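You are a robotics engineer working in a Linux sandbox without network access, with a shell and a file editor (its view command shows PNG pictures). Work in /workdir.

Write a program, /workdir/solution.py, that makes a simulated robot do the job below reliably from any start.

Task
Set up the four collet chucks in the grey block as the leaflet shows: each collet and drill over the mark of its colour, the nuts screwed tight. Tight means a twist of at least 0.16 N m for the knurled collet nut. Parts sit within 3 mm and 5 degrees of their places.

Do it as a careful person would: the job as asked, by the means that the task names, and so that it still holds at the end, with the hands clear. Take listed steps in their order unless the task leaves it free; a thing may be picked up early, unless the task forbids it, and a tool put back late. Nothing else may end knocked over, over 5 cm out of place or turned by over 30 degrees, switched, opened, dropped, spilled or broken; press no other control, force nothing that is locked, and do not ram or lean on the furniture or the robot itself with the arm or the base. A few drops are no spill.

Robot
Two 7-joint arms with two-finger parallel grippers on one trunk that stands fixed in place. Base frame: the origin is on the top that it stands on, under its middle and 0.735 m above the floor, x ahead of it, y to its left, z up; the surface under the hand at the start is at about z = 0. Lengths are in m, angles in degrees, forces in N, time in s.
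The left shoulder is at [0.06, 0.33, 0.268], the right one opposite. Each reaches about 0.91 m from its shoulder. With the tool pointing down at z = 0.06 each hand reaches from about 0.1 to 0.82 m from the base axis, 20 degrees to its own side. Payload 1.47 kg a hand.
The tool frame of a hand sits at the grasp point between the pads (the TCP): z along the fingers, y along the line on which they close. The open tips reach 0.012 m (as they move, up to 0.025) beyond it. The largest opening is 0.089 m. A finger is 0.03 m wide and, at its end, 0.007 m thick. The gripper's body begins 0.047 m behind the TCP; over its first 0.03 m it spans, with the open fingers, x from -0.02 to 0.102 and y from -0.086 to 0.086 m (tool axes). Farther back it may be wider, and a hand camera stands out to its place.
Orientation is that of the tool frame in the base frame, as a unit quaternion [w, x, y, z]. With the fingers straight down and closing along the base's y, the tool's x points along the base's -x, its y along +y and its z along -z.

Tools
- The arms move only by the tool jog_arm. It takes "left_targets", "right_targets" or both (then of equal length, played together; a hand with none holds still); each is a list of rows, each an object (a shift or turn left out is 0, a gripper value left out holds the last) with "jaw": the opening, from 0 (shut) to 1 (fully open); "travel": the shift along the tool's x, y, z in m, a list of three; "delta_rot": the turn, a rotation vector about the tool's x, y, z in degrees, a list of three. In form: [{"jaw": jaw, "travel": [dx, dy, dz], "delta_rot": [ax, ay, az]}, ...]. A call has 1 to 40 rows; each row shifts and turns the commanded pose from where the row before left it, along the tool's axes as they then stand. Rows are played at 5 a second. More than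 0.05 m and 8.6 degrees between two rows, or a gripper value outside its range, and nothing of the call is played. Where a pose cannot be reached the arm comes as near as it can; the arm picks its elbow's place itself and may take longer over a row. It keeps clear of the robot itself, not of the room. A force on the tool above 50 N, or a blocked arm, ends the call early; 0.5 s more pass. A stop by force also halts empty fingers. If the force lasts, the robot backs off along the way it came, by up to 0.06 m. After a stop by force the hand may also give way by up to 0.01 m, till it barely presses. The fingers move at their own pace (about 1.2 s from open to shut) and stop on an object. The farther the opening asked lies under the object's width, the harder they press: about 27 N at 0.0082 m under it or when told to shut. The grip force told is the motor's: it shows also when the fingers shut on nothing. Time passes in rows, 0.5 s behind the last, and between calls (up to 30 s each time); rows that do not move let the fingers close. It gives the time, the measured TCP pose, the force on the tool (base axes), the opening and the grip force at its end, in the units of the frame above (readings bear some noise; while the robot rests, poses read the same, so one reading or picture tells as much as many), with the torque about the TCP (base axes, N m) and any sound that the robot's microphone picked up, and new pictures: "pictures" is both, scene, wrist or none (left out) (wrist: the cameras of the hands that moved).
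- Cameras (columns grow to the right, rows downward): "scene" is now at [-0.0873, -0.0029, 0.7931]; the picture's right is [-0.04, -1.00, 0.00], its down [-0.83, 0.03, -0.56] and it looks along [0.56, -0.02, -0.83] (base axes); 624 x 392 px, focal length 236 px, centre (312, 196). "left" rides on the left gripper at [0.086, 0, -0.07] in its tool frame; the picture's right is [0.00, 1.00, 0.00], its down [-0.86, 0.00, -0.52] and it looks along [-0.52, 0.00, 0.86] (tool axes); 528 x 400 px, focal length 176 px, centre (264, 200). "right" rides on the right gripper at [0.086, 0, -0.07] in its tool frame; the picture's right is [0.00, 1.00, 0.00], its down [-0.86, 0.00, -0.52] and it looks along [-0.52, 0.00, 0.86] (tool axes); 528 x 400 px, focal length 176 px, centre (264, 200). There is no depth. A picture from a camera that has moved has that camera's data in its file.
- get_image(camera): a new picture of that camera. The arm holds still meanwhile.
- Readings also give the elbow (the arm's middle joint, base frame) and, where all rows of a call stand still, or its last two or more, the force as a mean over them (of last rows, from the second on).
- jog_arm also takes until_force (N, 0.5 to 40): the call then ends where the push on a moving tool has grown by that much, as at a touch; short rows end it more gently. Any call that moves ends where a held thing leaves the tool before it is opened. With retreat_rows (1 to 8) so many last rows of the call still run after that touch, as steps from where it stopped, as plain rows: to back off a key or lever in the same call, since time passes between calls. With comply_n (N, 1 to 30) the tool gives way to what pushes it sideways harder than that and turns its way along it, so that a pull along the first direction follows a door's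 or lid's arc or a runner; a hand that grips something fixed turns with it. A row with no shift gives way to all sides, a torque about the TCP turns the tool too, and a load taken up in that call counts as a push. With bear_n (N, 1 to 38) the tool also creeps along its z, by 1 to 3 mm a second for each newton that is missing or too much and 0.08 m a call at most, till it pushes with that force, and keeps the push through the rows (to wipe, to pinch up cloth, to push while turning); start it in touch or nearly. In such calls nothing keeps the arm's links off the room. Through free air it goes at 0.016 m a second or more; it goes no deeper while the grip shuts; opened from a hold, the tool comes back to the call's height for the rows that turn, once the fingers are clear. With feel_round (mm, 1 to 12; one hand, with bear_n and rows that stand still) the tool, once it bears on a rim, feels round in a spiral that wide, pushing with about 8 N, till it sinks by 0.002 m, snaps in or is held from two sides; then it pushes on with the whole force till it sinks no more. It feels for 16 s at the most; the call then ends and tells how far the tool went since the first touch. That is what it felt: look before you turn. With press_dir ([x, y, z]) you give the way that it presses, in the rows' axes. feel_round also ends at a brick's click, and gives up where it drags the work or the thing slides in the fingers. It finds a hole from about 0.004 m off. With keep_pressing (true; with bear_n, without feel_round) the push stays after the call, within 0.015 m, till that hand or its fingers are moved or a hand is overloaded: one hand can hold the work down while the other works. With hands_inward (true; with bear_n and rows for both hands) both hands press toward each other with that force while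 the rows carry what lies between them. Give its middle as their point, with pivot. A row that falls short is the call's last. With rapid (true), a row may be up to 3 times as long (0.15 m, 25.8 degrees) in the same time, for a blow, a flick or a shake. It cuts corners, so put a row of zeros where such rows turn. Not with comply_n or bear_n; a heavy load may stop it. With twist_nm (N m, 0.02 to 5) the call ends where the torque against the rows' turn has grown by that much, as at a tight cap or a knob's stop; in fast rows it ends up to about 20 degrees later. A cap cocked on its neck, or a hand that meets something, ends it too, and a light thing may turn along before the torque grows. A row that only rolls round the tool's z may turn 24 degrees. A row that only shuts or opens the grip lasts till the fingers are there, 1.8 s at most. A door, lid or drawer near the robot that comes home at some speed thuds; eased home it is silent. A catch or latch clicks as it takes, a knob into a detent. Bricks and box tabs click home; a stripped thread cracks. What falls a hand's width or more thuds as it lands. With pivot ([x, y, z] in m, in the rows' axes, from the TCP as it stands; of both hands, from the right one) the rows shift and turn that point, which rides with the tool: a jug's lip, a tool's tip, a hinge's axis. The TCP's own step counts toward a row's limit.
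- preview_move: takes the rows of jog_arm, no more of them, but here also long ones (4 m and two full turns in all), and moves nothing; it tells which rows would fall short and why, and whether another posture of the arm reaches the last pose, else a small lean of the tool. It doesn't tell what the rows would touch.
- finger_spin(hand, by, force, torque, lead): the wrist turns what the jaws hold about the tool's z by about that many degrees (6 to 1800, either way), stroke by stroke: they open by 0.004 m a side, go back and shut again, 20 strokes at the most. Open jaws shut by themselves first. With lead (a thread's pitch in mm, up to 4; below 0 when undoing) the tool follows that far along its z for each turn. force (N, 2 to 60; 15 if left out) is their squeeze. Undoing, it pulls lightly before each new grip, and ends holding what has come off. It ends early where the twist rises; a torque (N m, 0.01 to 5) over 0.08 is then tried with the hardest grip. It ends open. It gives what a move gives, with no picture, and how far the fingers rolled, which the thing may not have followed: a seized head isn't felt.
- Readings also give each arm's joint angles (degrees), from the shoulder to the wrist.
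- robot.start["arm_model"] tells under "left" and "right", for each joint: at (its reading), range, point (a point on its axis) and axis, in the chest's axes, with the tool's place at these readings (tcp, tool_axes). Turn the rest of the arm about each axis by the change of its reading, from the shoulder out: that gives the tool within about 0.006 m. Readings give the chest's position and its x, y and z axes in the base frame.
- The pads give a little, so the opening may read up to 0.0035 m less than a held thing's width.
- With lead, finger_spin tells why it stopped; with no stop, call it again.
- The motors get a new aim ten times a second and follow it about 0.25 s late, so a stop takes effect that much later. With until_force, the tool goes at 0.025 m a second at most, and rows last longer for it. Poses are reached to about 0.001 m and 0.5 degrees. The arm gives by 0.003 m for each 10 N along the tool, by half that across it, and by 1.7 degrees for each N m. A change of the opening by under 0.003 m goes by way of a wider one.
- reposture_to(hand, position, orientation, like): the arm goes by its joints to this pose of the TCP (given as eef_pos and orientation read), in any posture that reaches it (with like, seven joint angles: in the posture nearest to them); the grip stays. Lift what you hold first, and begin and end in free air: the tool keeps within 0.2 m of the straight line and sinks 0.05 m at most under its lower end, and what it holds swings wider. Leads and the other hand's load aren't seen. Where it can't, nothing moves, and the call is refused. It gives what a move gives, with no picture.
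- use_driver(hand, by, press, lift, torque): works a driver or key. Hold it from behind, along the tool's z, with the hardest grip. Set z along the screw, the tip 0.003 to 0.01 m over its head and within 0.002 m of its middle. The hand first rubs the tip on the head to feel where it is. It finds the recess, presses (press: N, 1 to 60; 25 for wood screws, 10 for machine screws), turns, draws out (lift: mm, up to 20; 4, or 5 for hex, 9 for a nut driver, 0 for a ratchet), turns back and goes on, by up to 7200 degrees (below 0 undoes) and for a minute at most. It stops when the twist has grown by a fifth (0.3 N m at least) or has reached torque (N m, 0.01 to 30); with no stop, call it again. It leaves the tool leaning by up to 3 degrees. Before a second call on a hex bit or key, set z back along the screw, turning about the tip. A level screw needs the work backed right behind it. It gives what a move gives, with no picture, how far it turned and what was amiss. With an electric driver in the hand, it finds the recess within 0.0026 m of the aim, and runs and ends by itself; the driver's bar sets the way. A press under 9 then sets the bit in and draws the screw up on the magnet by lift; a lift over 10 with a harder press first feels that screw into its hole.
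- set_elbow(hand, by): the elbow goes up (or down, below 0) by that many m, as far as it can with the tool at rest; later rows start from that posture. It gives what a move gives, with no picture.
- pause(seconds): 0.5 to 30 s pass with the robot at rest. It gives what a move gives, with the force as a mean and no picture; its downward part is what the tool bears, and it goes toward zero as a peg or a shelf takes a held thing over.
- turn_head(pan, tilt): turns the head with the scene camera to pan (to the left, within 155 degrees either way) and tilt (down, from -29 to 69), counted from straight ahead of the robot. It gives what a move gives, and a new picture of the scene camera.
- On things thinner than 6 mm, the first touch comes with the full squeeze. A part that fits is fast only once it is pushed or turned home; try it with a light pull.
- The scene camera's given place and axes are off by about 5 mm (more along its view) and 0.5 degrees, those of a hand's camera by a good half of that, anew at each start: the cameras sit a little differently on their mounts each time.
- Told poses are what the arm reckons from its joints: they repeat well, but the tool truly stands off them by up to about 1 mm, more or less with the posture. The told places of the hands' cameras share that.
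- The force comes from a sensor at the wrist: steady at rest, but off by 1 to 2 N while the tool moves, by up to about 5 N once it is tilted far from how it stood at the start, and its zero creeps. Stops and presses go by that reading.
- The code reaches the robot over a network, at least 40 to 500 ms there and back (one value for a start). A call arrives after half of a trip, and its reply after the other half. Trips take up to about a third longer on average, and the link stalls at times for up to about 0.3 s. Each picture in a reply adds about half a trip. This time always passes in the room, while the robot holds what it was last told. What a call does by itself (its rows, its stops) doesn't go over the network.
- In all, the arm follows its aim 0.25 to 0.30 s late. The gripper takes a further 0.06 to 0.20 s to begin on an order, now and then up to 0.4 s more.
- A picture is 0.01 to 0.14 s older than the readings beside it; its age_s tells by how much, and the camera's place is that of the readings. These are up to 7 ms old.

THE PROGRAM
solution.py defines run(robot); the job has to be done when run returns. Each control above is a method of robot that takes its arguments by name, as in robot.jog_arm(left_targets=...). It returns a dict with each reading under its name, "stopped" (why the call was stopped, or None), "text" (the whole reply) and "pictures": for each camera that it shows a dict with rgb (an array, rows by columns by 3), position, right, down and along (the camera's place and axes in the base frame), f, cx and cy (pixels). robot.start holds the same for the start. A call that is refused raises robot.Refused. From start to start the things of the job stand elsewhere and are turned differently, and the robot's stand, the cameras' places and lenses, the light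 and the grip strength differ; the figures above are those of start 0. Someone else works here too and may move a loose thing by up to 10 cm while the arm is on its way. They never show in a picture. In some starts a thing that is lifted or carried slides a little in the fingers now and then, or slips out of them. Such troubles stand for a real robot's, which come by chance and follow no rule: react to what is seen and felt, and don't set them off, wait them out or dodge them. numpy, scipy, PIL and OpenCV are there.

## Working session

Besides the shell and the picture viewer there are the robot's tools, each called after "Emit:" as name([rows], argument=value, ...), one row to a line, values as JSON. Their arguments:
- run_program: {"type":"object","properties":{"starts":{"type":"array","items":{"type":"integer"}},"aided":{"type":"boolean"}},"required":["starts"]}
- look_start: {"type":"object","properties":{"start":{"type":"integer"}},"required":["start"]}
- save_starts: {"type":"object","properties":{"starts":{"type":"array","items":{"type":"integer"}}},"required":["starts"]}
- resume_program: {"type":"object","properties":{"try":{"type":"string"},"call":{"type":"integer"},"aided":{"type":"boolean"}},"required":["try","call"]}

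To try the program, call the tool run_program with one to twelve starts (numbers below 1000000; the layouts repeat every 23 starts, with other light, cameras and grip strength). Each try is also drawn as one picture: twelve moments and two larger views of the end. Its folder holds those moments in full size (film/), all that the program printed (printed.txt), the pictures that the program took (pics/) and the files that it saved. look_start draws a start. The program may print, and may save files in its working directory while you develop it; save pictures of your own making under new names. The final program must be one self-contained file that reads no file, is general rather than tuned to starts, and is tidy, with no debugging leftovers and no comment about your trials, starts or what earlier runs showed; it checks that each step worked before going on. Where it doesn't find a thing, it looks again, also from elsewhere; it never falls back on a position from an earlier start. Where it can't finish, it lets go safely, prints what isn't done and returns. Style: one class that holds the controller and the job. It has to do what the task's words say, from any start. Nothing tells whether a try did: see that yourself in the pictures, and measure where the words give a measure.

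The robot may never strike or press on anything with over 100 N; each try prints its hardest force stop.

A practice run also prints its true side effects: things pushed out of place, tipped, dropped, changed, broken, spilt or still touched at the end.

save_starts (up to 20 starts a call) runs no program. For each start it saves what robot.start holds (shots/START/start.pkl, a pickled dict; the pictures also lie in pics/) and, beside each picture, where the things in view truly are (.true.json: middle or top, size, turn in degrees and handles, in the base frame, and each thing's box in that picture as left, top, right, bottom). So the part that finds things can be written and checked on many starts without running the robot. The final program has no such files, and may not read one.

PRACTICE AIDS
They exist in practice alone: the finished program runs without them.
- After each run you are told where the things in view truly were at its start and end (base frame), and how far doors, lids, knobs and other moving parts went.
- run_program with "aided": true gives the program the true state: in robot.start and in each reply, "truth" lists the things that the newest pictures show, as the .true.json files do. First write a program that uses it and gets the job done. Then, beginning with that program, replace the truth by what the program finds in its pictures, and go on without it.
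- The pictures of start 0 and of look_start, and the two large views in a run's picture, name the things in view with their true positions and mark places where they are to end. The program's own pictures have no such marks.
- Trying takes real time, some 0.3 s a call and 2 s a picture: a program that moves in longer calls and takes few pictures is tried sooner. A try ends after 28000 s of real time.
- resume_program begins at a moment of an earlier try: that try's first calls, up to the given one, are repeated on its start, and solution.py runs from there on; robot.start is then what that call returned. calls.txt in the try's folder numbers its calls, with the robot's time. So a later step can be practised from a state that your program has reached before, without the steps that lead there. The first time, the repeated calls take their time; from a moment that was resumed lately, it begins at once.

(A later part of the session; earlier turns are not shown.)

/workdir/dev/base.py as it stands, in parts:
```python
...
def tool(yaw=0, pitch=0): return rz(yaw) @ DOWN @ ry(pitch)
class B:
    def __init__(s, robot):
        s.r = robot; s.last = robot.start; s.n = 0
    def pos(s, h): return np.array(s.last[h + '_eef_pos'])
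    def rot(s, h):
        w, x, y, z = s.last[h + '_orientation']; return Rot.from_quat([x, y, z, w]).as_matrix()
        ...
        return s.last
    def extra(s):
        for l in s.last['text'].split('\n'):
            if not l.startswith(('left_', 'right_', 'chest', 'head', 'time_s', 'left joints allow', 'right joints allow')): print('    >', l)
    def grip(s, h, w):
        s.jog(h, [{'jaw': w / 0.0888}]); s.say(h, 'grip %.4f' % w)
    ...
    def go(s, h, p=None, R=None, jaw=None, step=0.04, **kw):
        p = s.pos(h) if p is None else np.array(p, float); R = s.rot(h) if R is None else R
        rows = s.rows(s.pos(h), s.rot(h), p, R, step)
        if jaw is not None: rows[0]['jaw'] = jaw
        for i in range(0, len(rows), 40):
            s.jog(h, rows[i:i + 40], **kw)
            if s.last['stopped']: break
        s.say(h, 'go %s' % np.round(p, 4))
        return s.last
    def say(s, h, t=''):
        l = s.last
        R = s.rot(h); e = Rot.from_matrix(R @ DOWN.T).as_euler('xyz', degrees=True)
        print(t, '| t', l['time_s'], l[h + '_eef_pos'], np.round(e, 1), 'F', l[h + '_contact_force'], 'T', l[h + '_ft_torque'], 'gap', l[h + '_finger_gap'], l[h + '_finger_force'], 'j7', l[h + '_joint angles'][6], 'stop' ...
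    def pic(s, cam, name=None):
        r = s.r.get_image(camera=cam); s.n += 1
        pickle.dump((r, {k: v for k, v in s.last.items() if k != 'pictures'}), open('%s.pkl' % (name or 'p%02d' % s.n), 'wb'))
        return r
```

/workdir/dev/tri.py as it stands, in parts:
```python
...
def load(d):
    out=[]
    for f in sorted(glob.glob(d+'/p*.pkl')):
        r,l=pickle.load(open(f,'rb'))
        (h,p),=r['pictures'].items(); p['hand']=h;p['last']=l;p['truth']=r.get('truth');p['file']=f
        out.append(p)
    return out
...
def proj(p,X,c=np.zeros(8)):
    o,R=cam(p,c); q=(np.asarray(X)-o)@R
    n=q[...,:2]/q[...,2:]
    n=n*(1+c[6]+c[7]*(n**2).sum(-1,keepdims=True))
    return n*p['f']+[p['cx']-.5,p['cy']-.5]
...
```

View /workdir/pics/a.png

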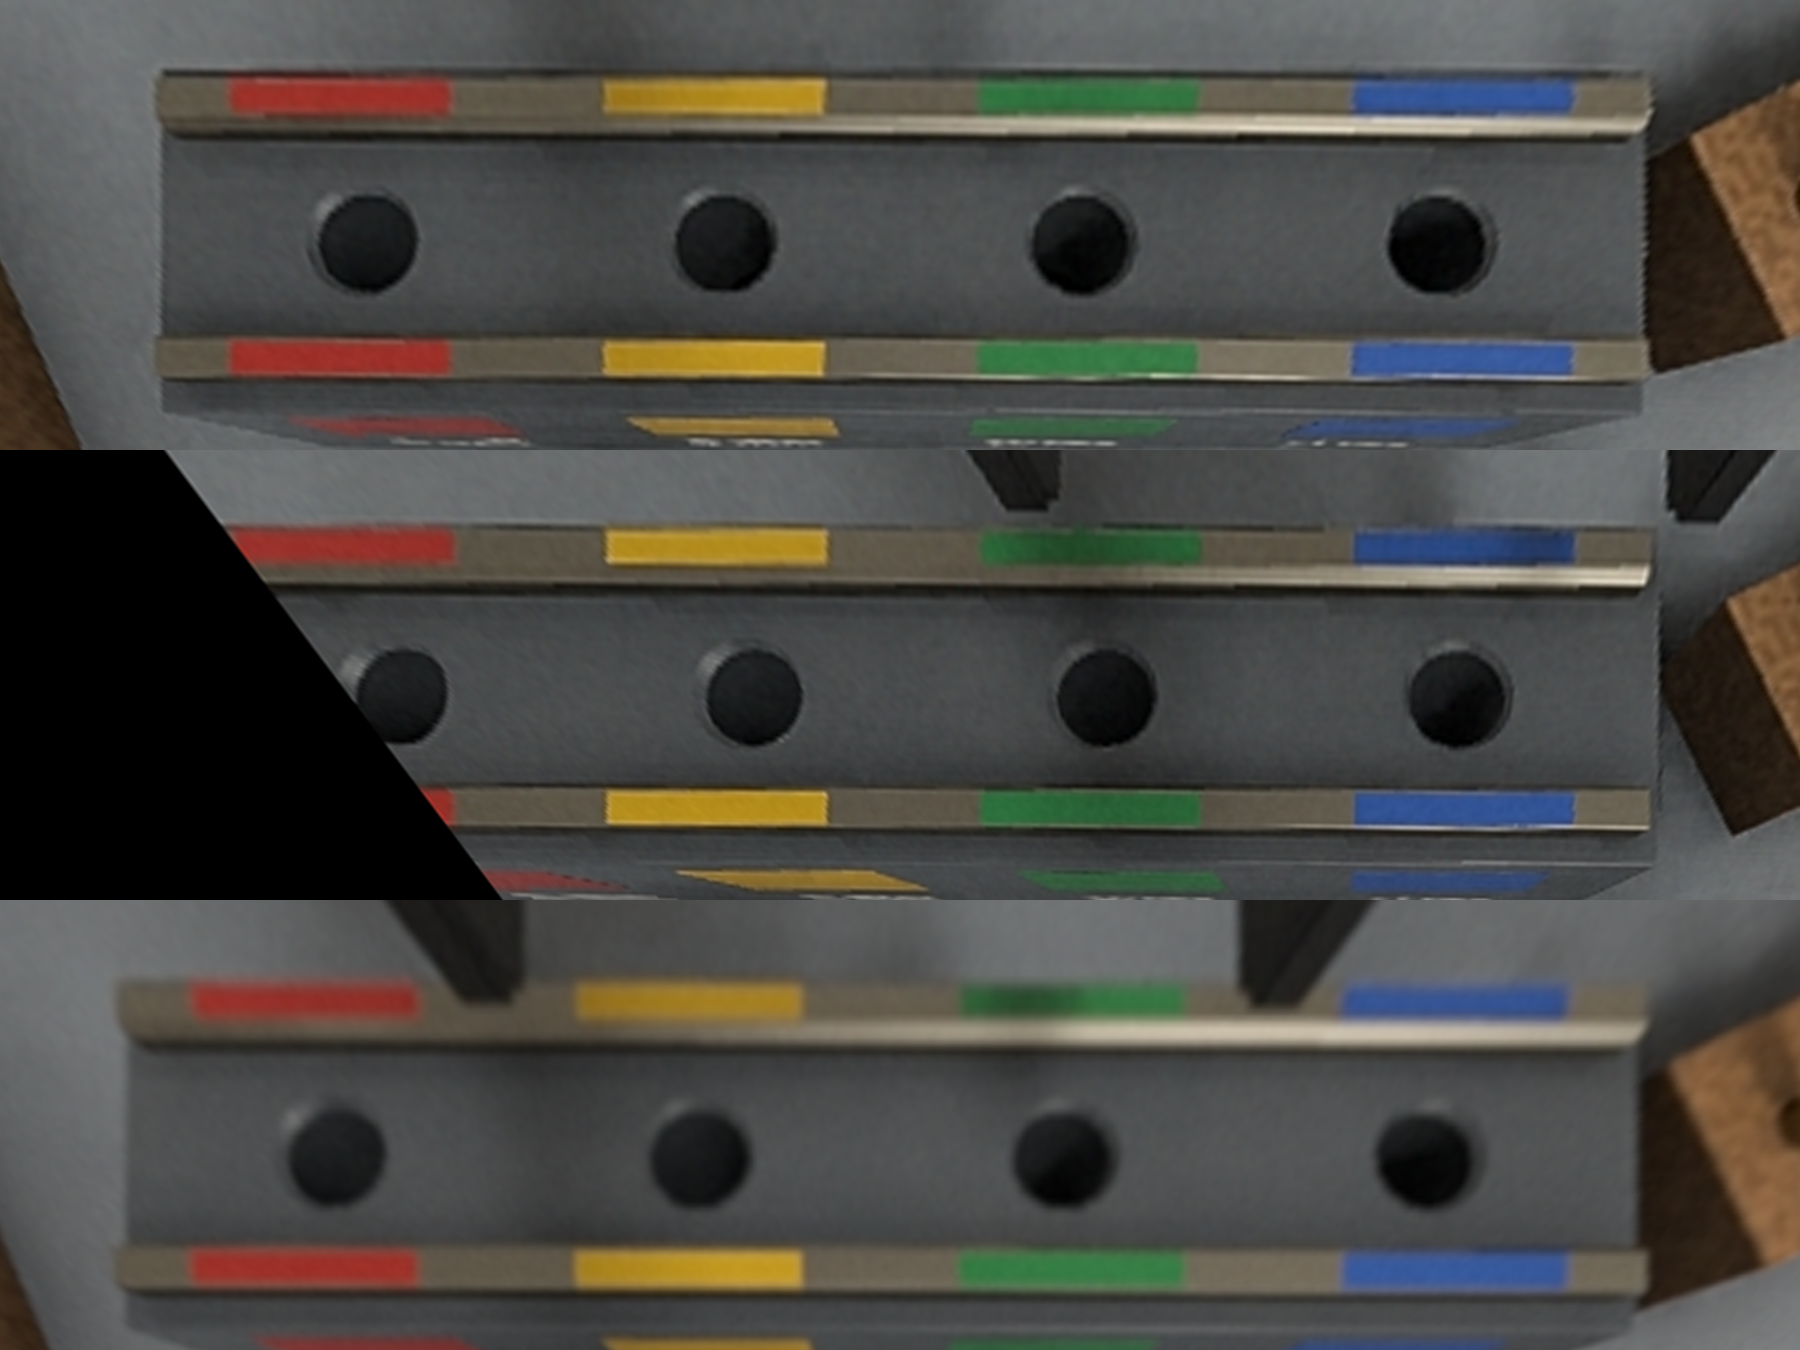

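```bash
cd /workdir; head -5 runs/007_start0/printed.txt; grep "0.005\]" runs/007_start0/printed.txt | cut -c1-160
```

```text
go [0.41 0.05 0.2 ] | t 5.0 [0.4095, 0.0504, 0.2003] [ -0.2  -0.2 160. ] F [-0.2, 0.1, 0.0] T [-0.01, -0.03, 0.01] gap 0.0888 0.0 j7 18.3 stop None 
0.25 [ 0.2 -0.1 -0.2] [-0.  -0.1  0.1] ; 0.5 [ 1.1 -0.4 -0. ] [-0.  -0.1  0.1] ; 0.75 [ 1.  -0.4 -0.1] [-0.  -0.1  0.1] ; 1.0 [1.2 0.5 0.1] [-0.  -0.1  0.1] ; 1.25 [1.3 0.2 0.1] [-0.  -0.1  0.1] ; 1.5 [1.3 0.2 0.1] [-0.  -0.1  0.1] ; 1.75 [ 2.4 -0.1  0.2] [-0.  -0.1  0.1] ; 2.0 [2.2 0.  0.3] [-0.  -0.1  0.1] ; 2.25 [2.2 0.  0.3] [-0.  -0.1  0.1] ; 2.5 [2.2 0.  0.3] [-0.  -0.1  0.1] ; 2.75 [2.2 0.  0.3] [-0.  -0.1  0.1] ; 3.0 [ 3.2 -0.3  0.4] [-0.  -0.1  0.1] ; 2.75 [ 3.1 -0.3  0.3] [-0.  -0.1  0.1] ; 2.5 [ 3.1 -0.3  0.3] [-0.  -0.1  0.1] ; 2.25 [2.2 0.  0.3] [-0.  -0.1  0.1] ; 2.0 [ 2.3 -0.   0.3] [-0.  -0.1  0.1] ; 1.75 [ 2.3 -0.   0.3] [-0.  -0.1  0.1] ; 1.5 [ 2.3 -0.   0.3] [-0.  -0.1  0.1] ; 1.25 [ 2.3 -0.   0.3] [-0.  -0.1  0.1] ; 1.0 [1.  0.4 0.6] [0.  0.  0.1] ; 
4.3 [4.7 0.2 0.4] [-0.  -0.1  0.1] ; 1.3 [ 2.1 -0.   0.7] [0.  0.  0.1] ; 4.6 [4.5 0.4 0.3] [-0.  -0.1  0.1] ; 1.6 [2.2 0.  0.8] [-0.  -0.1  0.1] ; 4.9 [5.3 0.7 0.4] [-0.  -0.1  0.1] ; 1.9 [2.6 0.  0.9] [-0.  -0.1  0.1] ; 5.2 [5.6 0.6 0.4] [-0.  -0.1  0.1] ; 2.2 [2.7 0.2 1.1] [-0.  -0.1  0.1] ; 
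0.15 [2.9 0.2 1. ] [-0.  -0.1  0.1] ; 0.3 [2.9 0.  0.8] [-0.4  0.6  0.1] ; 0.45 [2.7 0.1 1. ] [-0.4  0.6  0.1] ; 0.6 [2.8 0.1 1. ] [-0.4  0.6  0.1] ; 0.75 [ 2.7 -0.   1. ] [-0.2  1.1 -0. ] ; 0.9 [2.6 0.1 1. ] [-0.2  1.1  0.1] ; 1.05 [2.7 0.1 1. ] [-0.2  1.1  0.1] ; 1.2 [2.7 0.1 1. ] [-0.2  1.1  0.1] ; 
loop [ 2.5  0.2 -0.2] [-0.1  1.4  0.1] ; loop [2.6 0.4 0.4] [-0.1  1.4 -0. ] ; loop [ 2.7  0.6 -0. ] [-0.1  1.3 -0.1] ; loop [ 2.6  0.1 -0.2] [-0.1  1.2 -0.1] ; loop [ 2.1 -0.   0.6] [-0.5  1.4 -0. ] ; loop [2.2 0.4 0.2] [-0.1  1.3  0.1] ; loop [2.6 0.7 0.1] [-0.1  1.3  0.2] ; loop [2.3 0.5 0.4] [ 0.   1.4 -0. ] ; 
go [0.43  0.43  0.005] | t 94.7 [0.43, 0.4285, 0.0247] [   0.     0.1 -179.8] F [-0.1, 0.0, 0.2] T [-0.01, -0.03, 0.0] gap 0.0 21.8 j7 -20.1 stop stopped in row
go [0.43  0.43  0.005] | t 99.5 [0.4302, 0.4305, 0.0255] [  -0.    -0.1 -179.9] F [-0.2, -0.2, 0.5] T [0.02, -0.02, -0.01] gap 0.012 0.1 j7 -20.3 stop stopped i
go [0.43  0.43  0.005] | t 104.3 [0.43, 0.4299, 0.0255] [   0.     0.  -179.9] F [0.0, 0.1, 0.5] T [0.0, -0.03, -0.01] gap 0.0259 0.0 j7 -20.2 stop stopped in r
go [0.43  0.43  0.005] | t 109.3 [0.43, 0.4298, 0.0243] [  0.    0.  179.7] F [-0.3, -0.2, 0.6] T [0.02, -0.05, 0.0] gap 0.0419 0.0 j7 -20.8 stop stopped in row
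go [0.43  0.43  0.005] | t 114.9 [0.43, 0.4301, 0.0213] [   0.     0.  -179.8] F [-0.5, -0.4, 0.6] T [0.03, -0.05, -0.01] gap 0.06 0.0 j7 -20.7 stop stopped in 
```

```bash
cd /workdir; cat >> dev/tri.py <<'E'
from scipy import ndimage
np.set_printoptions(suppress=True,linewidth=160)
OPP=np.array([[1,-.7,-.3],[.5,.5,-1],[-.8,1,-.2],[-.8,-.2,1]],np.float32)
def rz(a):
    c,s=np.cos(a),np.sin(a); return np.array([[c,-s,0],[s,c,0],[0,0,1]])
def edges(img,uv,n,w):
    t=np.arange(-w,w+.01,.25)
    S=uv[:,None]+n[:,None]*t[None,:,None]
    pr=ndimage.map_coordinates(img,[S[...,1],S[...,0]],order=1,mode='nearest')
    g=-ndimage.gaussian_filter1d(pr,2.4,axis=1,order=1,mode='nearest')*4
    k=g[:,1:-1].argmax(1)+1;i=np.arange(len(k))
    a,b,c=g[i,k-1],g[i,k],g[i,k+1]
    d=t[k]+.25*np.clip(.5*(a-c)/np.minimum(a-2*b+c,-1e-6),-1,1)
    return uv+n*d[:,None],np.where((b>=a)&(b>=c),b,0)
def markpts(g):
    # g: pitch, off, L, W
    P=[];N=[];C=[]
    for k in range(4):
        for s in(-1,1):
            for e in(-1,1):
                for t in np.linspace(-.85,.85,10):
                    P.append([s*g[1]+e*g[3]/2,(k-1.5)*g[0]+t*g[2]/2,0]);N.append([e,0,0]);C.append(k)
                for t in np.linspace(-.4,.4,4):
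                    P.append([s*g[1]+t*g[3]/2,(k-1.5)*g[0]+e*g[2]/2,0]);N.append([0,e,0]);C.append(k)
    return np.array(P),np.array(N,float),np.array(C)
def calib(V,x0,free,it=5,verbose=True):
    x=np.array(x0,float)  # c(8), bx,by,bz,yaw, g(4)
    def W(x):
        P,N,C=markpts(x[12:]);R=rz(x[11]);return P@R.T+x[8:11],N@R.T,C
    for w in [6,4,2.5,2,2][:it]:
        X,N,C=W(x);obs=[]
        for p in V:
            uv=proj(p,X,x[:8]);t=proj(p,X+np.cross([0,0,1],N)*1e-4,x[:8])-uv
            n=np.stack([t[:,1],-t[:,0]],1);n/=np.linalg.norm(n,axis=1)[:,None]
            n*=np.sign(((proj(p,X+N*1e-4,x[:8])-uv)*n).sum(1))[:,None]
            m=np.zeros_like(uv);s=np.zeros(len(uv));dk=np.zeros(len(uv))
            for k in range(4):
                m[C==k],s[C==k]=edges(p['rgb'].astype(np.float32)@OPP[k],uv[C==k],n[C==k],w)
            dark=cv2.dilate((p['rgb'].max(2)<45).astype(np.uint8),np.ones((5,5)));dark[:215]=0
            ok=(s>8)&(m[:,0]>4)&(m[:,0]<523)&(m[:,1]>4)&(m[:,1]<315)
            ok[ok]&=dark[m[ok,1].astype(int),m[ok,0].astype(int)]==0
            obs.append((ok,m[ok],n[ok]))
        def res(z,split=False):
            y=x.copy();y[free]=z;X=W(y)[0]
            r=[((proj(p,X[ok],y[:8])-m)*n).sum(1) for p,(ok,m,n) in zip(V,obs)]
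            return r if split else np.concatenate(r)
        r=least_squares(res,x[free],loss='soft_l1',f_scale=.3,x_scale=.001);x[free]=r.x
    if verbose:
        print('t',(x[:3]*1000).round(2),'r',np.degrees(x[3:6]).round(2),'f,k',x[6:8].round(4),'blk',(x[8:11]*1000).round(2),np.degrees(x[11]).round(2),'g',(x[12:]*1000).round(2))
        print('  ',[(len(q),round(float(1.48*np.median(abs(q))),2)) for q in res(r.x,True)])
    return x
E
cat > /tmp/a.py <<'E'
import sys; sys.path.insert(0,'/workdir/dev')
from tri import *
P=load('runs/005_start0');Q=load('runs/006_start0');S=load('runs/007_start0')
x0=[0]*8+[.4075,.043,.0465,0,.075,.0263,.0445,.0065]
A=list(range(6))+[8,9,10,11]
out={}
for nm,V in(('left',S[:6]),('right',Q[1:7]),('leftall',S[:6]+P[3:10])):
    print(nm)
    out[nm]=x=calib(V,x0,A+[13,14,15])
    calib(V,x,A+[12,13,14,15])
    calib(V,x,A+[6,7,13,14,15])
pickle.dump(out,open('dev/cal0.pkl','wb'))
E
python /tmp/a.py
```

```text
left
t [  4.93   9.93 -19.11] r [ 0.08 -0.62  1.12] f,k [0. 0.] blk [409.62  40.05  67.63] -1.4 g [75.   26.19 43.97  6.53]
   [(189, 0.16), (216, 0.11), (202, 0.17), (209, 0.16), (176, 0.22), (191, 0.14)]
t [  4.78  11.15 -34.09] r [ 0.08 -0.45  0.84] f,k [0. 0.] blk [409.63  40.03  70.99] -1.07 g [80.7  28.19 47.32  7.02]
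   [(189, 0.14), (216, 0.12), (202, 0.15), (209, 0.15), (176, 0.22), (191, 0.16)]
t [  4.95  10.23 -20.05] r [ 0.04 -0.62  1.12] f,k [ 0.0022 -0.0001] blk [409.62  40.06  68.4 ] -1.41 g [75.   26.19 43.98  6.53]
   [(189, 0.16), (216, 0.12), (202, 0.18), (209, 0.15), (176, 0.22), (191, 0.15)]
right
t [-10.27  -5.17  11.43] r [-0.21  3.2  -5.3 ] f,k [0. 0.] blk [410.17  40.06  37.44] 6.07 g [75.   26.25 43.93  6.62]
   [(196, 0.22), (208, 0.18), (196, 0.21), (224, 0.22), (196, 0.22), (198, 0.29)]
t [-6.46 -6.67 -3.23] r [-0.21  1.68 -2.8 ] f,k [0. 0.] blk [410.13  40.04  36.23] 3.14 g [82.45 28.86 48.29  7.28]
   [(196, 0.21), (208, 0.18), (196, 0.19), (224, 0.23), (196, 0.22), (198, 0.26)]
t [-10.61  -5.7   11.93] r [-0.22  3.31 -5.49] f,k [0.0021 0.0018] blk [410.17  40.06  36.37] 6.29 g [75.   26.26 43.89  6.62]
   [(196, 0.23), (208, 0.18), (196, 0.21), (224, 0.22), (196, 0.21), (198, 0.28)]
leftall
t [ 2.81  1.04 -4.77] r [ 0.07  0.09 -0.06] f,k [0. 0.] blk [409.57  40.05  50.71] -0.04 g [75.   26.2  44.03  6.55]
   [(189, 0.16), (216, 0.12), (202, 0.18), (209, 0.17), (177, 0.28), (191, 0.18), (107, 0.2), (112, 0.29), (89, 0.28), (224, 0.17), (193, 0.23), (224, 0.18), (98, 0.15)]
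t [ 2.83  0.71 -4.43] r [ 0.08  0.09 -0.06] f,k [0. 0.] blk [409.58  40.04  50.04] -0.04 g [75.14 26.24 44.09  6.56]
   [(188, 0.16), (216, 0.11), (202, 0.19), (209, 0.14), (176, 0.27), (191, 0.16), (107, 0.12), (112, 0.29), (89, 0.31), (224, 0.17), (194, 0.18), (224, 0.17), (97, 0.15)]
t [ 2.81  1.04 -4.86] r [ 0.06  0.09 -0.06] f,k [ 0.0005 -0.0001] blk [409.57  40.05  50.74] -0.04 g [75.   26.2  44.03  6.55]
   [(189, 0.16), (216, 0.12), (202, 0.18), (209, 0.17), (177, 0.28), (191, 0.18), (107, 0.21), (112, 0.29), (89, 0.28), (224, 0.17), (193, 0.24), (224, 0.17), (98, 0.15)]
```

```bash
cd /workdir; python - <<'E'
s=open('dev/base.py').read()
s=s.replace("s.r = robot; s.last = robot.start; s.n = 0","s.r = robot; s.last = robot.start; s.n = 0\n        if 'left_eef_pos' not in s.last: s.last = robot.pause(seconds=0.5)\n        s.cmd = {h: (s.pos(h), s.rot(h)) for h in ('left', 'right')}")
s=s.replace("""        p = s.pos(h) if p is None else np.array(p, float); R = s.rot(h) if R is None else R
        rows = s.rows(s.pos(h), s.rot(h), p, R, step)""","""        p0, R0 = s.cmd[h]
        p = p0 if p is None else np.array(p, float); R = R0 if R is None else R
        rows = s.rows(p0, R0, p, R, step)""")
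s=s.replace("""        s.say(h, 'go %s' % np.round(p, 4))""","""        s.cmd[h] = (p, R)
        if s.last['stopped']:
            d = (p - p0) / np.linalg.norm(p - p0); s.cmd[h] = (p0 + d * (d @ (s.pos(h) - p0)), R)
        if np.linalg.norm(s.cmd[h][0] - s.pos(h)) > 0.003: s.sync(h)
        s.say(h, 'go %s' % np.round(p, 4))""")
s=s.replace("    def extra(s):","""    def sync(s, h): s.cmd[h] = (s.pos(h), s.rot(h))
    def tr(s, cam, xy, rad=0.03):
        r = s.pic(cam)
        for t in r.get('truth', []):
            if np.hypot(t['centre'][0] - xy[0], t['centre'][1] - xy[1]) < rad: print('   T', s.n, t['name'], t['centre'], t['yaw'], t['tilt'], t['foot_top_z'])
    def extra(s):""")
s=s.replace("'stop', l['stopped'],","'stop', bool(l['stopped']),").replace("print('    >', l)","print('    >', l[:260].replace('the force on the tool changed by as much as was asked; the commanded pose now lies on the row', 'force '))")
open('dev/base.py','w').write(s)
E
cat dev/base.py > solution.py; cat >> solution.py <<'E'
def run(robot):
    b = B(robot); h='right'; L='left'
    for y in (-90,-180): b.go(h,None,tool(y))
    b.go(L,[0.42,0.3,0.27],tool(170))
    H=np.array([0.41017,0.04006+0.1125])
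    def at(xy,z): return [xy[0],xy[1],z]
    c=(0.496,-0.284)
    b.go(h,at(c,0.13),tool(184),jaw=0.56)
    b.go(h,at(c,0.092),step=0.01); b.grip(h,0); b.pic(h)
    b.go(h,at(c,0.19),step=0.02)
    b.go(h,[0.41,-0.03,0.22],tool(180)); b.pic(h)
    b.go(L,[0.41,0.2,0.2],tool(270)); b.go(L,[0.41,0.07,0.2],tool(270,-55)); b.pic(L)
    b.go(h,[0.41,-0.03,0.22],tool(90)); b.go(L,[0.41,0.03,0.2],tool(270,-55)); b.pic(L)
    b.go(L,[0.41,0.3,0.2],tool(270)); b.go(L,[0.5,0.4,0.2],tool(180))
    b.go(h,at(H,0.19),tool(90)); b.go(h,at(H,0.14)); b.tr(h,H)
    b.go(h,at(H,0.09),until_force=6,step=0.003); b.tr(h,H)
    b.grip(h,0.05); b.tr(h,H); b.go(h,at(H,0.14)); b.tr(h,H)
    b.go(h,[0.41,-0.2,0.22],tool(90))
    H=np.array([0.4096,0.04005+0.1125]); h=L
    def show(z):
        b.go(L,[0.41,0.1,0.24],tool(270)); b.go('right',[0.41,0.045,z],tool(90,-55)); b.pic('right'); b.pic(L); b.go('right',[0.41,-0.1,0.2],tool(90,-55))
    c=(0.536,0.309)
    b.go(h,at(c,0.08),tool(270),jaw=0.5); b.pic(h)
    b.go(h,at(c,0.04),step=0.01); b.pic(h); b.grip(h,0); b.tr(h,c)
    b.go(h,at(c,0.2),step=0.02); show(0.235)
    b.go(h,at(H,0.16),tool(180)); b.tr(h,H)
    b.go(h,at(H,0.10),until_force=5,step=0.003); b.tr(h,H)
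    b.grip(h,0.045); b.tr(h,H); b.go(h,at(H,0.16)); b.tr(h,H)
    c=(0.36,0.317)
    b.go(h,at(c,0.16),tool(206),jaw=0.3); b.pic(h)
    b.go(h,at(c,0.105),step=0.01); b.pic(h); b.grip(h,0); b.tr(h,c)
    b.go(h,at(c,0.24),step=0.02); show(0.21)
    b.go(h,at(H,0.225),tool(180)); b.tr(h,H)
    b.go(h,at(H,0.14),until_force=5,step=0.003); b.tr(h,H)
    b.grip(h,0.03); b.tr(h,H); b.go(h,at(H,0.23)); b.tr(h,H)
    c=(0.556,0.148)
    b.go(h,at(c,0.23),tool(180),jaw=0.7)
    b.go(h,at(c,0.07)); b.pic(h)
    b.go(h,at(c,0.032),step=0.01); b.pic(h); b.grip(h,0); b.tr(h,c)
    b.go(h,at(c,0.24),step=0.02); show(0.235)
    b.go(h,at(H,0.24),tool(180)); b.go('right',[0.41,0.03,0.17],tool(90,-50))
    b.go(h,at(H,0.17),until_force=5,step=0.005); b.tr(h,H); b.pic('right')
    b.go(h,at(H,0.11),until_force=5,step=0.002); b.tr(h,H); b.pic('right')
E
```

```text
(no output)
```

Emit:
run_program(starts=[0], aided=true)

```text
start 0: the program ran to its end; ended at 152 s after 89 calls; force stops 0; side effects: drill is still touched; knurled nut is still touched; picture: runs/008_start0/film.png
truly, at the start (base frame, m): collet chuck middle [0.496, -0.284, 0.048], turned -176.0 degrees; six millimetre collet middle [0.476, 0.22, 0.018], turned 105.0 degrees; six millimetre drill middle [0.377, 0.282, 0.05], turned 116.0 degrees; collet chuck middle [0.462, -0.207, 0.048], turned 134.0 degrees; eight millimetre collet middle [0.539, 0.255, 0.018], turned 128.0 degrees; eight millimetre drill middle [0.343, 0.351, 0.053], turned 116.0 degrees; collet chuck middle [0.422, -0.316, 0.048], turned -146.0 degrees; ten millimetre collet middle [0.537, 0.426, 0.018], turned 56.0 degrees; ten millimetre drill middle [0.394, 0.248, 0.056], turned 116.0 degrees; collet chuck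 middle [0.389, -0.24, 0.048], turned 79.0 degrees; twelve millimetre collet middle [0.536, 0.309, 0.018], turned 114.0 degrees; twelve millimetre drill middle [0.36, 0.317, 0.059], turned 116.0 degrees; knurled collet nut middle [0.538, -0.102, 0.012], turned 16.0 degrees; knurled collet nut middle [0.482, -0.032, 0.012], turned 26.0 degrees; knurled collet nut middle [0.543, 0.04, 0.012], turned -29.0 degrees; knurled collet nut middle [0.556, 0.148, 0.012], turned 22.0 degrees
truly, at the end (base frame, m): collet chuck middle [0.41, 0.152, 0.049], turned 90.0 degrees; six millimetre collet middle [0.476, 0.22, 0.018], turned 105.0 degrees; six millimetre drill middle [0.377, 0.282, 0.05], turned 116.0 degrees; collet chuck middle [0.462, -0.207, 0.048], turned 134.0 degrees; eight millimetre collet middle [0.539, 0.255, 0.018], turned 128.0 degrees; eight millimetre drill middle [0.343, 0.351, 0.053], turned 116.0 degrees; collet chuck middle [0.422, -0.316, 0.048], turned -146.0 degrees; ten millimetre collet middle [0.537, 0.426, 0.018], turned 56.0 degrees; ten millimetre drill middle [0.394, 0.248, 0.056], turned 116.0 degrees; collet chuck middle [0.389, -0.24, 0.048], turned 79.0 degrees; twelve millimetre collet middle [0.409, 0.152, 0.088], turned 23.0 degrees; twelve millimetre drill middle [0.409, 0.152, 0.124], turned 90.0 degrees; knurled collet nut middle [0.538, -0.102, 0.012], turned 16.0 degrees; knurled collet nut middle [0.482, -0.032, 0.012], turned 26.0 degrees; knurled collet nut middle [0.543, 0.04, 0.012], turned -29.0 degrees; knurled collet nut middle [0.411, 0.152, 0.111], turned 22.0 degrees
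F [-0.3, -0.5, -0.1] T [0.05, -0.04, -0.01] gap 0.0621 0.1 j7 22.4 stop False 
go [0.556 0.148 0.07 ] | t 119.9 [0.5569, 0.1473, 0.0701] [  0.1  -0.1 179.9] F [-0.5, 0.0, -0.1] T [-0.02, -0.08, -0.01] gap 0.0621 0.0 j7 25.3 stop False 
go [0.556 0.148 0.032] | t 122.0 [0.556, 0.1474, 0.0317] [  0.   -0.1 179.9] F [-0.3, -0.1, 0.1] T [0.02, -0.04, 0.0] gap 0.0621 0.1 j7 26.4 stop False 
grip 0.0000 | t 124.6 [0.5561, 0.1474, 0.0321] [  0.    0.  179.9] F [-0.6, -0.1, 0.1] T [0.01, -0.08, 0.0] gap 0.0416 26.7 j7 26.5 stop False 
   T 29 knurled collet nut [0.556, 0.148, 0.012] 22.0 0 [0.0, 0.023]
go [0.556 0.148 0.24 ] | t 128.1 [0.5558, 0.1479, 0.2405] [  0.   -0.1 179.9] F [0.0, 0.1, -0.9] T [-0.02, -0.01, -0.01] gap 0.0416 26.2 j7 22.1 stop False 
go [0.41 0.1  0.24] | t 131.4 [0.4096, 0.0996, 0.2392] [ -0.3  -0.  -90.3] F [-0.1, -0.4, -0.9] T [0.07, -0.02, 0.0] gap 0.0416 26.8 j7 119.7 stop False 
go [0.41  0.045 0.235] | t 133.0 [0.4104, 0.0462, 0.2346] [  0.4 -54.7  89.8] F [0.0, 0.0, 0.2] T [-0.03, 0.0, 0.0] gap 0.0504 0.1 j7 66.3 stop False 
go [ 0.41 -0.1   0.2 ] | t 135.5 [0.4101, -0.0998, 0.2005] [  0.2 -54.8  89.8] F [0.2, -0.2, 0.1] T [-0.03, 0.03, 0.05] gap 0.0504 0.1 j7 54.4 stop False 
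go [0.4096 0.1526 0.24  ] | t 138.7 [0.4099, 0.1525, 0.24] [   0.     0.  -179.8] F [-0.4, -0.1, -1.2] T [0.01, -0.06, 0.0] gap 0.0416 26.4 j7 25.3 stop False 
go [0.41 0.03 0.17] | t 140.5 [0.4105, 0.0306, 0.1695] [  0.6 -49.9  89.7] F [-0.1, -0.2, 0.1] T [-0.01, 0.0, -0.01] gap 0.0504 0.1 j7 60.2 stop False 
go [0.4096 0.1526 0.17  ] | t 144.1 [0.41, 0.1522, 0.17] [   0.     0.  -179.8] F [-0.2, -0.3, -0.9] T [0.05, -0.03, 0.0] gap 0.0416 26.5 j7 25.7 stop False 
   T 32 collet chuck [0.41, 0.152, 0.049] 90.0 0 [0.006, 0.092]
   T 32 twelve millimetre collet [0.409, 0.152, 0.088] 23.0 0 [0.07, 0.105]
   T 32 twelve millimetre drill [0.409, 0.152, 0.124] 90.0 0 [0.07, 0.178]
   T 32 knurled collet nut [0.41, 0.153, 0.15] 22.0 0 [0.138, 0.161]
go [0.4096 0.1526 0.11  ] | t 150.5 [0.4106, 0.1524, 0.1316] [   0.1    0.2 -179.7] F [-0.3, -0.3, 0.6] T [0.05, -0.03, -0.01] gap 0.0416 26.5 j7 26.2 stop True 
    > stopped in row 23 (left hand): force 's line, as far along as the tool got
   T 34 collet chuck [0.41, 0.152, 0.049] 90.0 0 [0.006, 0.092]
   T 34 twelve millimetre collet [0.409, 0.152, 0.088] 23.0 0 [0.07, 0.105]
   T 34 twelve millimetre drill [0.409, 0.152, 0.124] 90.0 0 [0.07, 0.178]
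   T 34 knurled collet nut [0.411, 0.152, 0.111] 22.0 0 [0.1, 0.123]
```

```bash
cd /workdir; grep -E "^   T|True|grip|>" runs/008_start0/printed.txt | cut -c1-170 | uniq -f2
```

```text
grip 0.0000 | t 17.2 [0.496, -0.2842, 0.0921] [  -0.    -0.1 -176.2] F [0.0, 0.0, 0.2] T [0.03, 0.0, 0.01] gap 0.0317 26.5 j7 3.3 stop False 
   T 5 collet chuck [0.41, 0.152, 0.096] 90.0 1 [0.053, 0.14]
   T 6 collet chuck [0.41, 0.152, 0.049] 90.0 0 [0.006, 0.092]
grip 0.0500 | t 50.2 [0.4096, 0.1518, 0.093] [ 0.   0.2 90.2] F [0.0, 0.0, 0.5] T [-0.02, 0.0, 0.0] gap 0.0504 0.1 j7 156.5 stop False 
   T 7 collet chuck [0.41, 0.152, 0.049] 90.0 0 [0.006, 0.092]
grip 0.0000 | t 64.2 [0.5359, 0.3093, 0.0391] [ -0.1  -0.1 -89.8] F [-0.1, 0.2, 0.3] T [-0.03, -0.02, 0.0] gap 0.0256 27.2 j7 93.6 stop False 
   T 11 twelve millimetre collet [0.536, 0.309, 0.018] 114.0 0 [0.0, 0.035]
   T 14 collet chuck [0.41, 0.152, 0.049] 90.0 0 [0.006, 0.092]
   T 14 twelve millimetre collet [0.41, 0.152, 0.137] 24.0 0 [0.119, 0.154]
go [0.4096 0.1526 0.1   ] | t 81.9 [0.4102, 0.1517, 0.1175] [  -0.    -0.1 -179.8] F [-0.5, 0.1, 0.6] T [-0.02, -0.07, -0.01] gap 0.0256 27.1 j7 26.5 stop True 
    > stopped in row 16 (left hand): force 's line, as far along as the tool got
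   T 15 collet chuck [0.41, 0.152, 0.049] 90.0 0 [0.006, 0.092]
   T 15 twelve millimetre collet [0.41, 0.152, 0.096] 24.0 0 [0.078, 0.113]
grip 0.0450 | t 83.7 [0.4101, 0.1517, 0.1175] [  -0.1   -0.1 -179.8] F [-0.3, 0.0, 0.1] T [0.0, -0.05, -0.01] gap 0.0448 0.0 j7 26.5 stop False 
   T 16 collet chuck [0.41, 0.152, 0.049] 90.0 0 [0.006, 0.092]
   T 16 twelve millimetre collet [0.41, 0.152, 0.088] 23.0 0 [0.07, 0.105]
   T 17 collet chuck [0.41, 0.152, 0.049] 90.0 0 [0.006, 0.092]
   T 17 twelve millimetre collet [0.41, 0.152, 0.088] 23.0 0 [0.07, 0.105]
grip 0.0000 | t 92.6 [0.3598, 0.3162, 0.1048] [   0.1    0.1 -154.2] F [-0.3, -0.2, 0.1] T [0.05, -0.02, 0.0] gap 0.012 26.9 j7 29.1 stop False 
   T 20 twelve millimetre drill [0.36, 0.317, 0.059] 116.0 0 [0.005, 0.113]
   T 23 collet chuck [0.41, 0.152, 0.049] 90.0 0 [0.006, 0.092]
   T 23 twelve millimetre collet [0.41, 0.152, 0.088] 23.0 0 [0.07, 0.105]
   T 23 twelve millimetre drill [0.41, 0.152, 0.18] 90.0 0 [0.126, 0.234]
go [0.4096 0.1526 0.14  ] | t 112.4 [0.4103, 0.1518, 0.1699] [  0.1  -0.1 179.9] F [-0.1, 0.0, 0.5] T [0.02, -0.07, -0.01] gap 0.012 27.1 j7 23.5 stop True 
    > stopped in row 22 (left hand): force 's line, as far along as the tool got
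   T 24 collet chuck [0.41, 0.152, 0.049] 90.0 0 [0.006, 0.092]
   T 24 twelve millimetre collet [0.41, 0.152, 0.088] 23.0 0 [0.07, 0.105]
   T 24 twelve millimetre drill [0.41, 0.152, 0.124] 90.0 1 [0.07, 0.178]
grip 0.0300 | t 114.3 [0.4093, 0.1516, 0.1698] [  0.   -0.1 179.9] F [-0.1, -0.3, -0.1] T [0.05, -0.01, -0.01] gap 0.0301 0.0 j7 23.5 stop False 
   T 25 collet chuck [0.41, 0.152, 0.049] 90.0 0 [0.006, 0.092]
   T 25 twelve millimetre collet [0.409, 0.152, 0.088] 23.0 0 [0.07, 0.105]
   T 25 twelve millimetre drill [0.409, 0.152, 0.124] 90.0 0 [0.07, 0.178]
   T 26 collet chuck [0.41, 0.152, 0.049] 90.0 0 [0.006, 0.092]
   T 26 twelve millimetre collet [0.409, 0.152, 0.088] 23.0 0 [0.07, 0.105]
   T 26 twelve millimetre drill [0.409, 0.152, 0.124] 90.0 0 [0.07, 0.178]
grip 0.0000 | t 124.6 [0.5561, 0.1474, 0.0321] [  0.    0.  179.9] F [-0.6, -0.1, 0.1] T [0.01, -0.08, 0.0] gap 0.0416 26.7 j7 26.5 stop False 
   T 29 knurled collet nut [0.556, 0.148, 0.012] 22.0 0 [0.0, 0.023]
   T 32 collet chuck [0.41, 0.152, 0.049] 90.0 0 [0.006, 0.092]
   T 32 twelve millimetre collet [0.409, 0.152, 0.088] 23.0 0 [0.07, 0.105]
   T 32 twelve millimetre drill [0.409, 0.152, 0.124] 90.0 0 [0.07, 0.178]
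   T 32 knurled collet nut [0.41, 0.153, 0.15] 22.0 0 [0.138, 0.161]
go [0.4096 0.1526 0.11  ] | t 150.5 [0.4106, 0.1524, 0.1316] [   0.1    0.2 -179.7] F [-0.3, -0.3, 0.6] T [0.05, -0.03, -0.01] gap 0.0416 26.5 j7 26.2 stop True 
    > stopped in row 23 (left hand): force 's line, as far along as the tool got
   T 34 collet chuck [0.41, 0.152, 0.049] 90.0 0 [0.006, 0.092]
   T 34 twelve millimetre collet [0.409, 0.152, 0.088] 23.0 0 [0.07, 0.105]
   T 34 twelve millimetre drill [0.409, 0.152, 0.124] 90.0 0 [0.07, 0.178]
   T 34 knurled collet nut [0.411, 0.152, 0.111] 22.0 0 [0.1, 0.123]
```

```bash
cd /workdir; cat > /tmp/a.py <<'E'
import sys; sys.path.insert(0,'/workdir/dev')
from tri import *
from PIL import Image
P=load('runs/008_start0')
W=Image.new('RGB',(1900,1440))
for k,i in enumerate([3,4,12,21,22,30,33,35,34]):
    im=Image.fromarray(P[i-1]['rgb'])
    im=im.crop((66,30,462,330))
    if i not in(22,34): im=im.rotate(180)
    W.paste(im.resize((633,480),Image.LANCZOS),((k%3)*633,(k//3)*480))
W.save('pics/a.png')
E
python /tmp/a.py
```

```text
(no output)
```

View /workdir/pics/a.png

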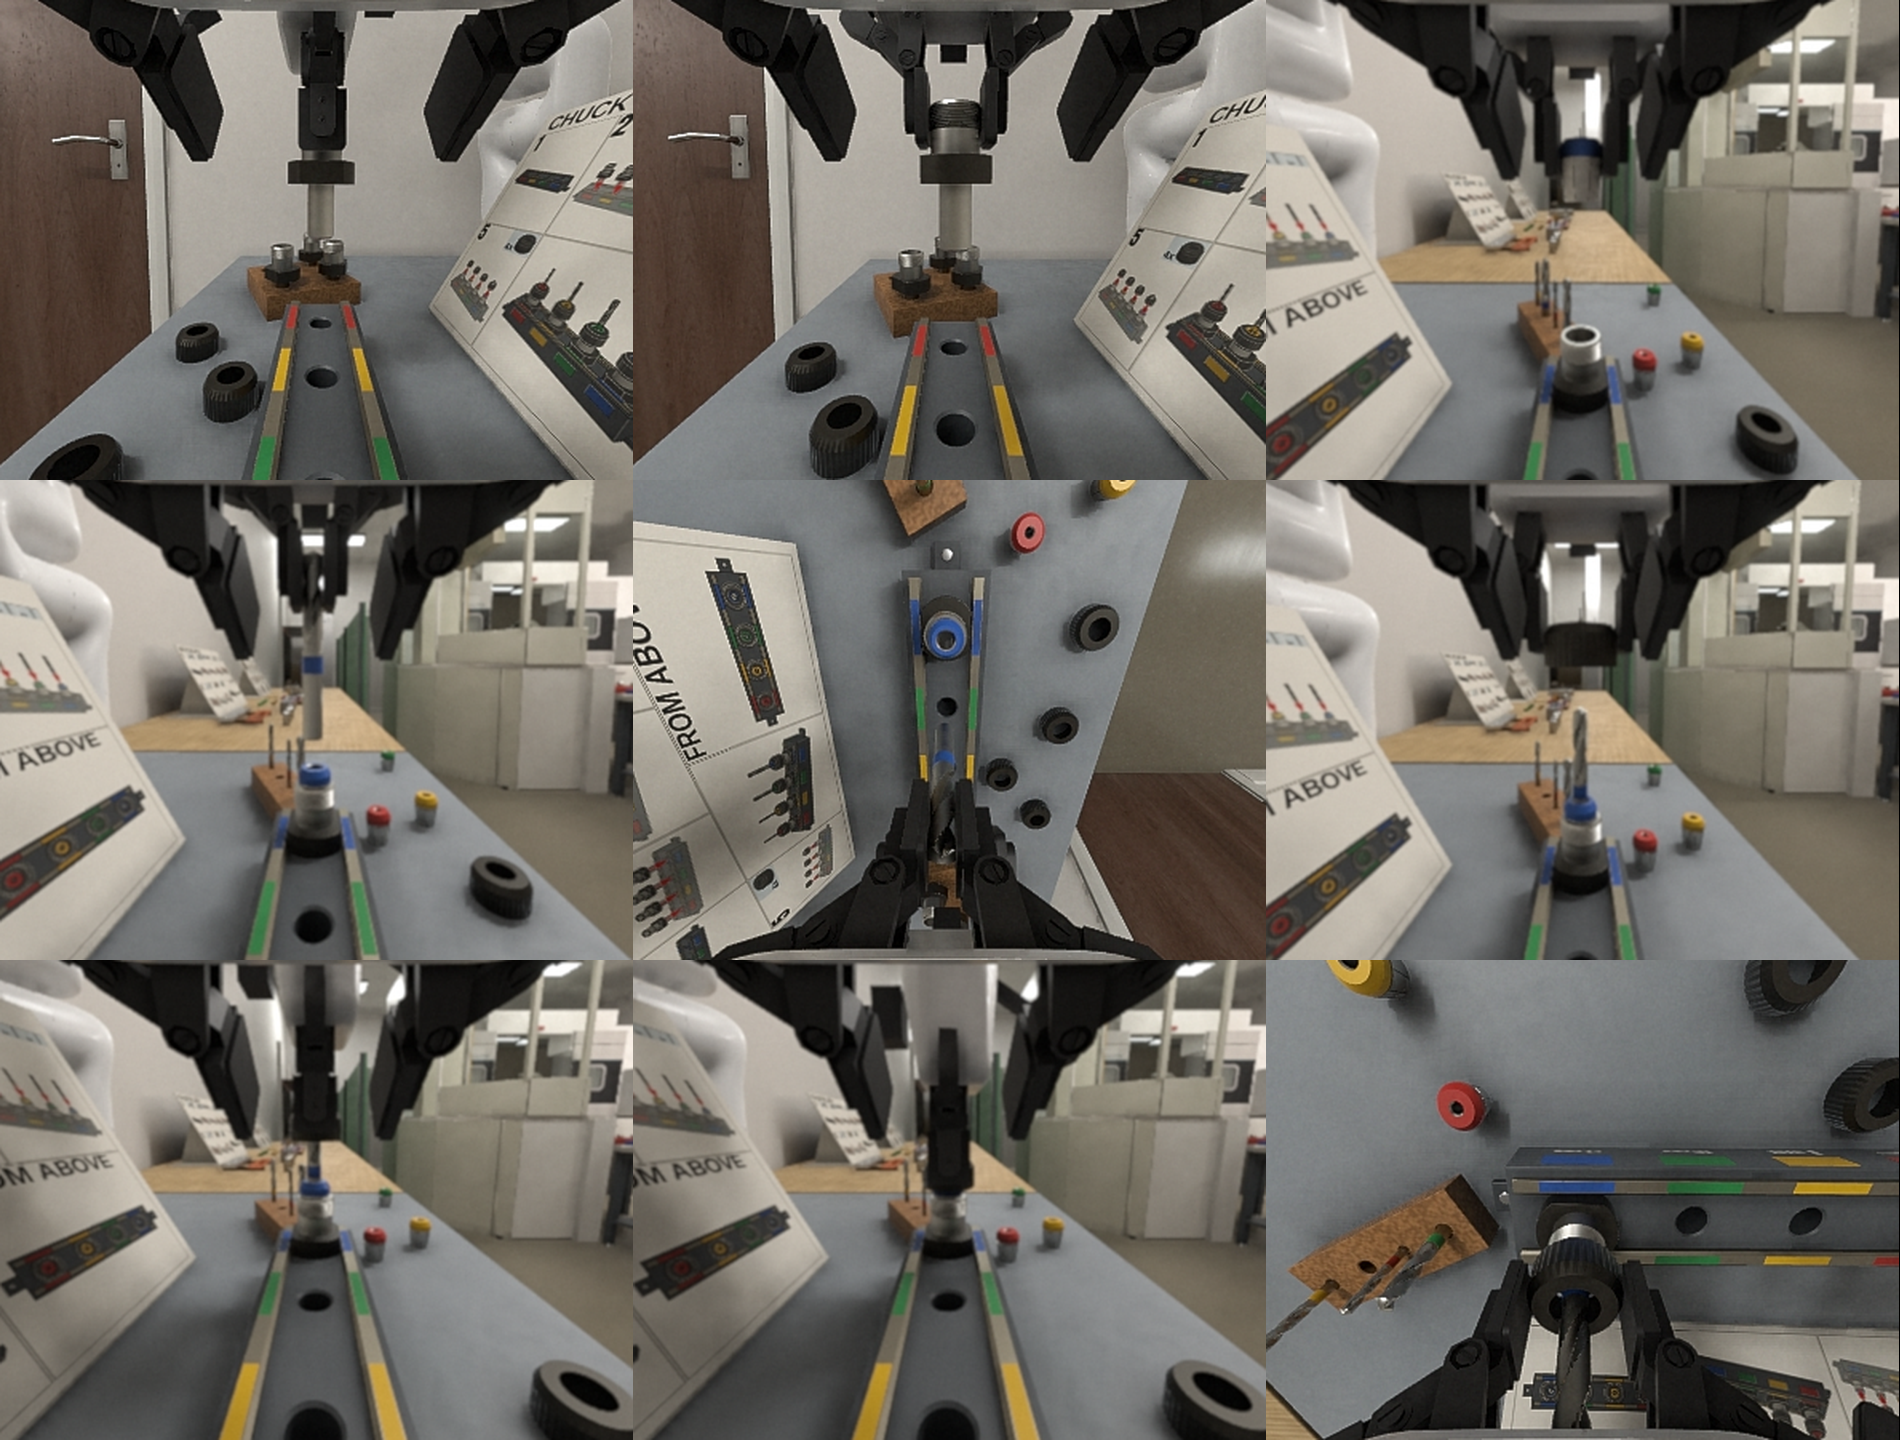

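```bash
cd /workdir; awk '$2>83 && $2<90 || $2>114 && $2<121' runs/008_start0/calls.txt | tr '\n' ';'; cat dev/base.py > solution.py; cat >> solution.py <<'E'
def run(robot):
    b = B(robot); h='left'
    def at(xy,z): return [xy[0],xy[1],z]
    H=np.array([0.4096,0.04005+0.1125])
    c=(0.556,0.148)
    b.go(h,at(c,0.16),tool(180),jaw=0.7)
    b.go(h,at(c,0.07))
    b.go(h,at(c,0.032),step=0.01); b.grip(h,0)
    b.go(h,at(c,0.16),step=0.02)
    b.go(h,at(H,0.16),tool(180)); b.go('right',[0.41,0.03,0.14],tool(90,-50),jaw=1)
    b.go(h,at(H,0.11),until_force=4,step=0.003); b.tr(h,H); b.pic('right')
    for i in range(8):
        b.last=robot.finger_spin(hand=h,by=360,force=20,torque=0.25,lead=1.5); b.say(h,'spin'); b.extra(); b.tr(h,H,0.004); b.pic('right')
        if i==0: print({k:v for k,v in b.last.items() if k not in('text','truth','pictures') and not k.startswith(('left_','right_'))})
        if b.last['stopped']: break
E
```

```text
45 83.7 s jog_arm;46 84.1 s get_image;47 85.5 s jog_arm;48 85.8 s get_image;49 88.1 s jog_arm;50 88.3 s get_image;65 114.3 s jog_arm;66 114.6 s get_image;67 116.0 s jog_arm;68 116.3 s get_image;69 118.2 s jog_arm;70 119.9 s jog_arm;71 120.2 s get_image;
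```

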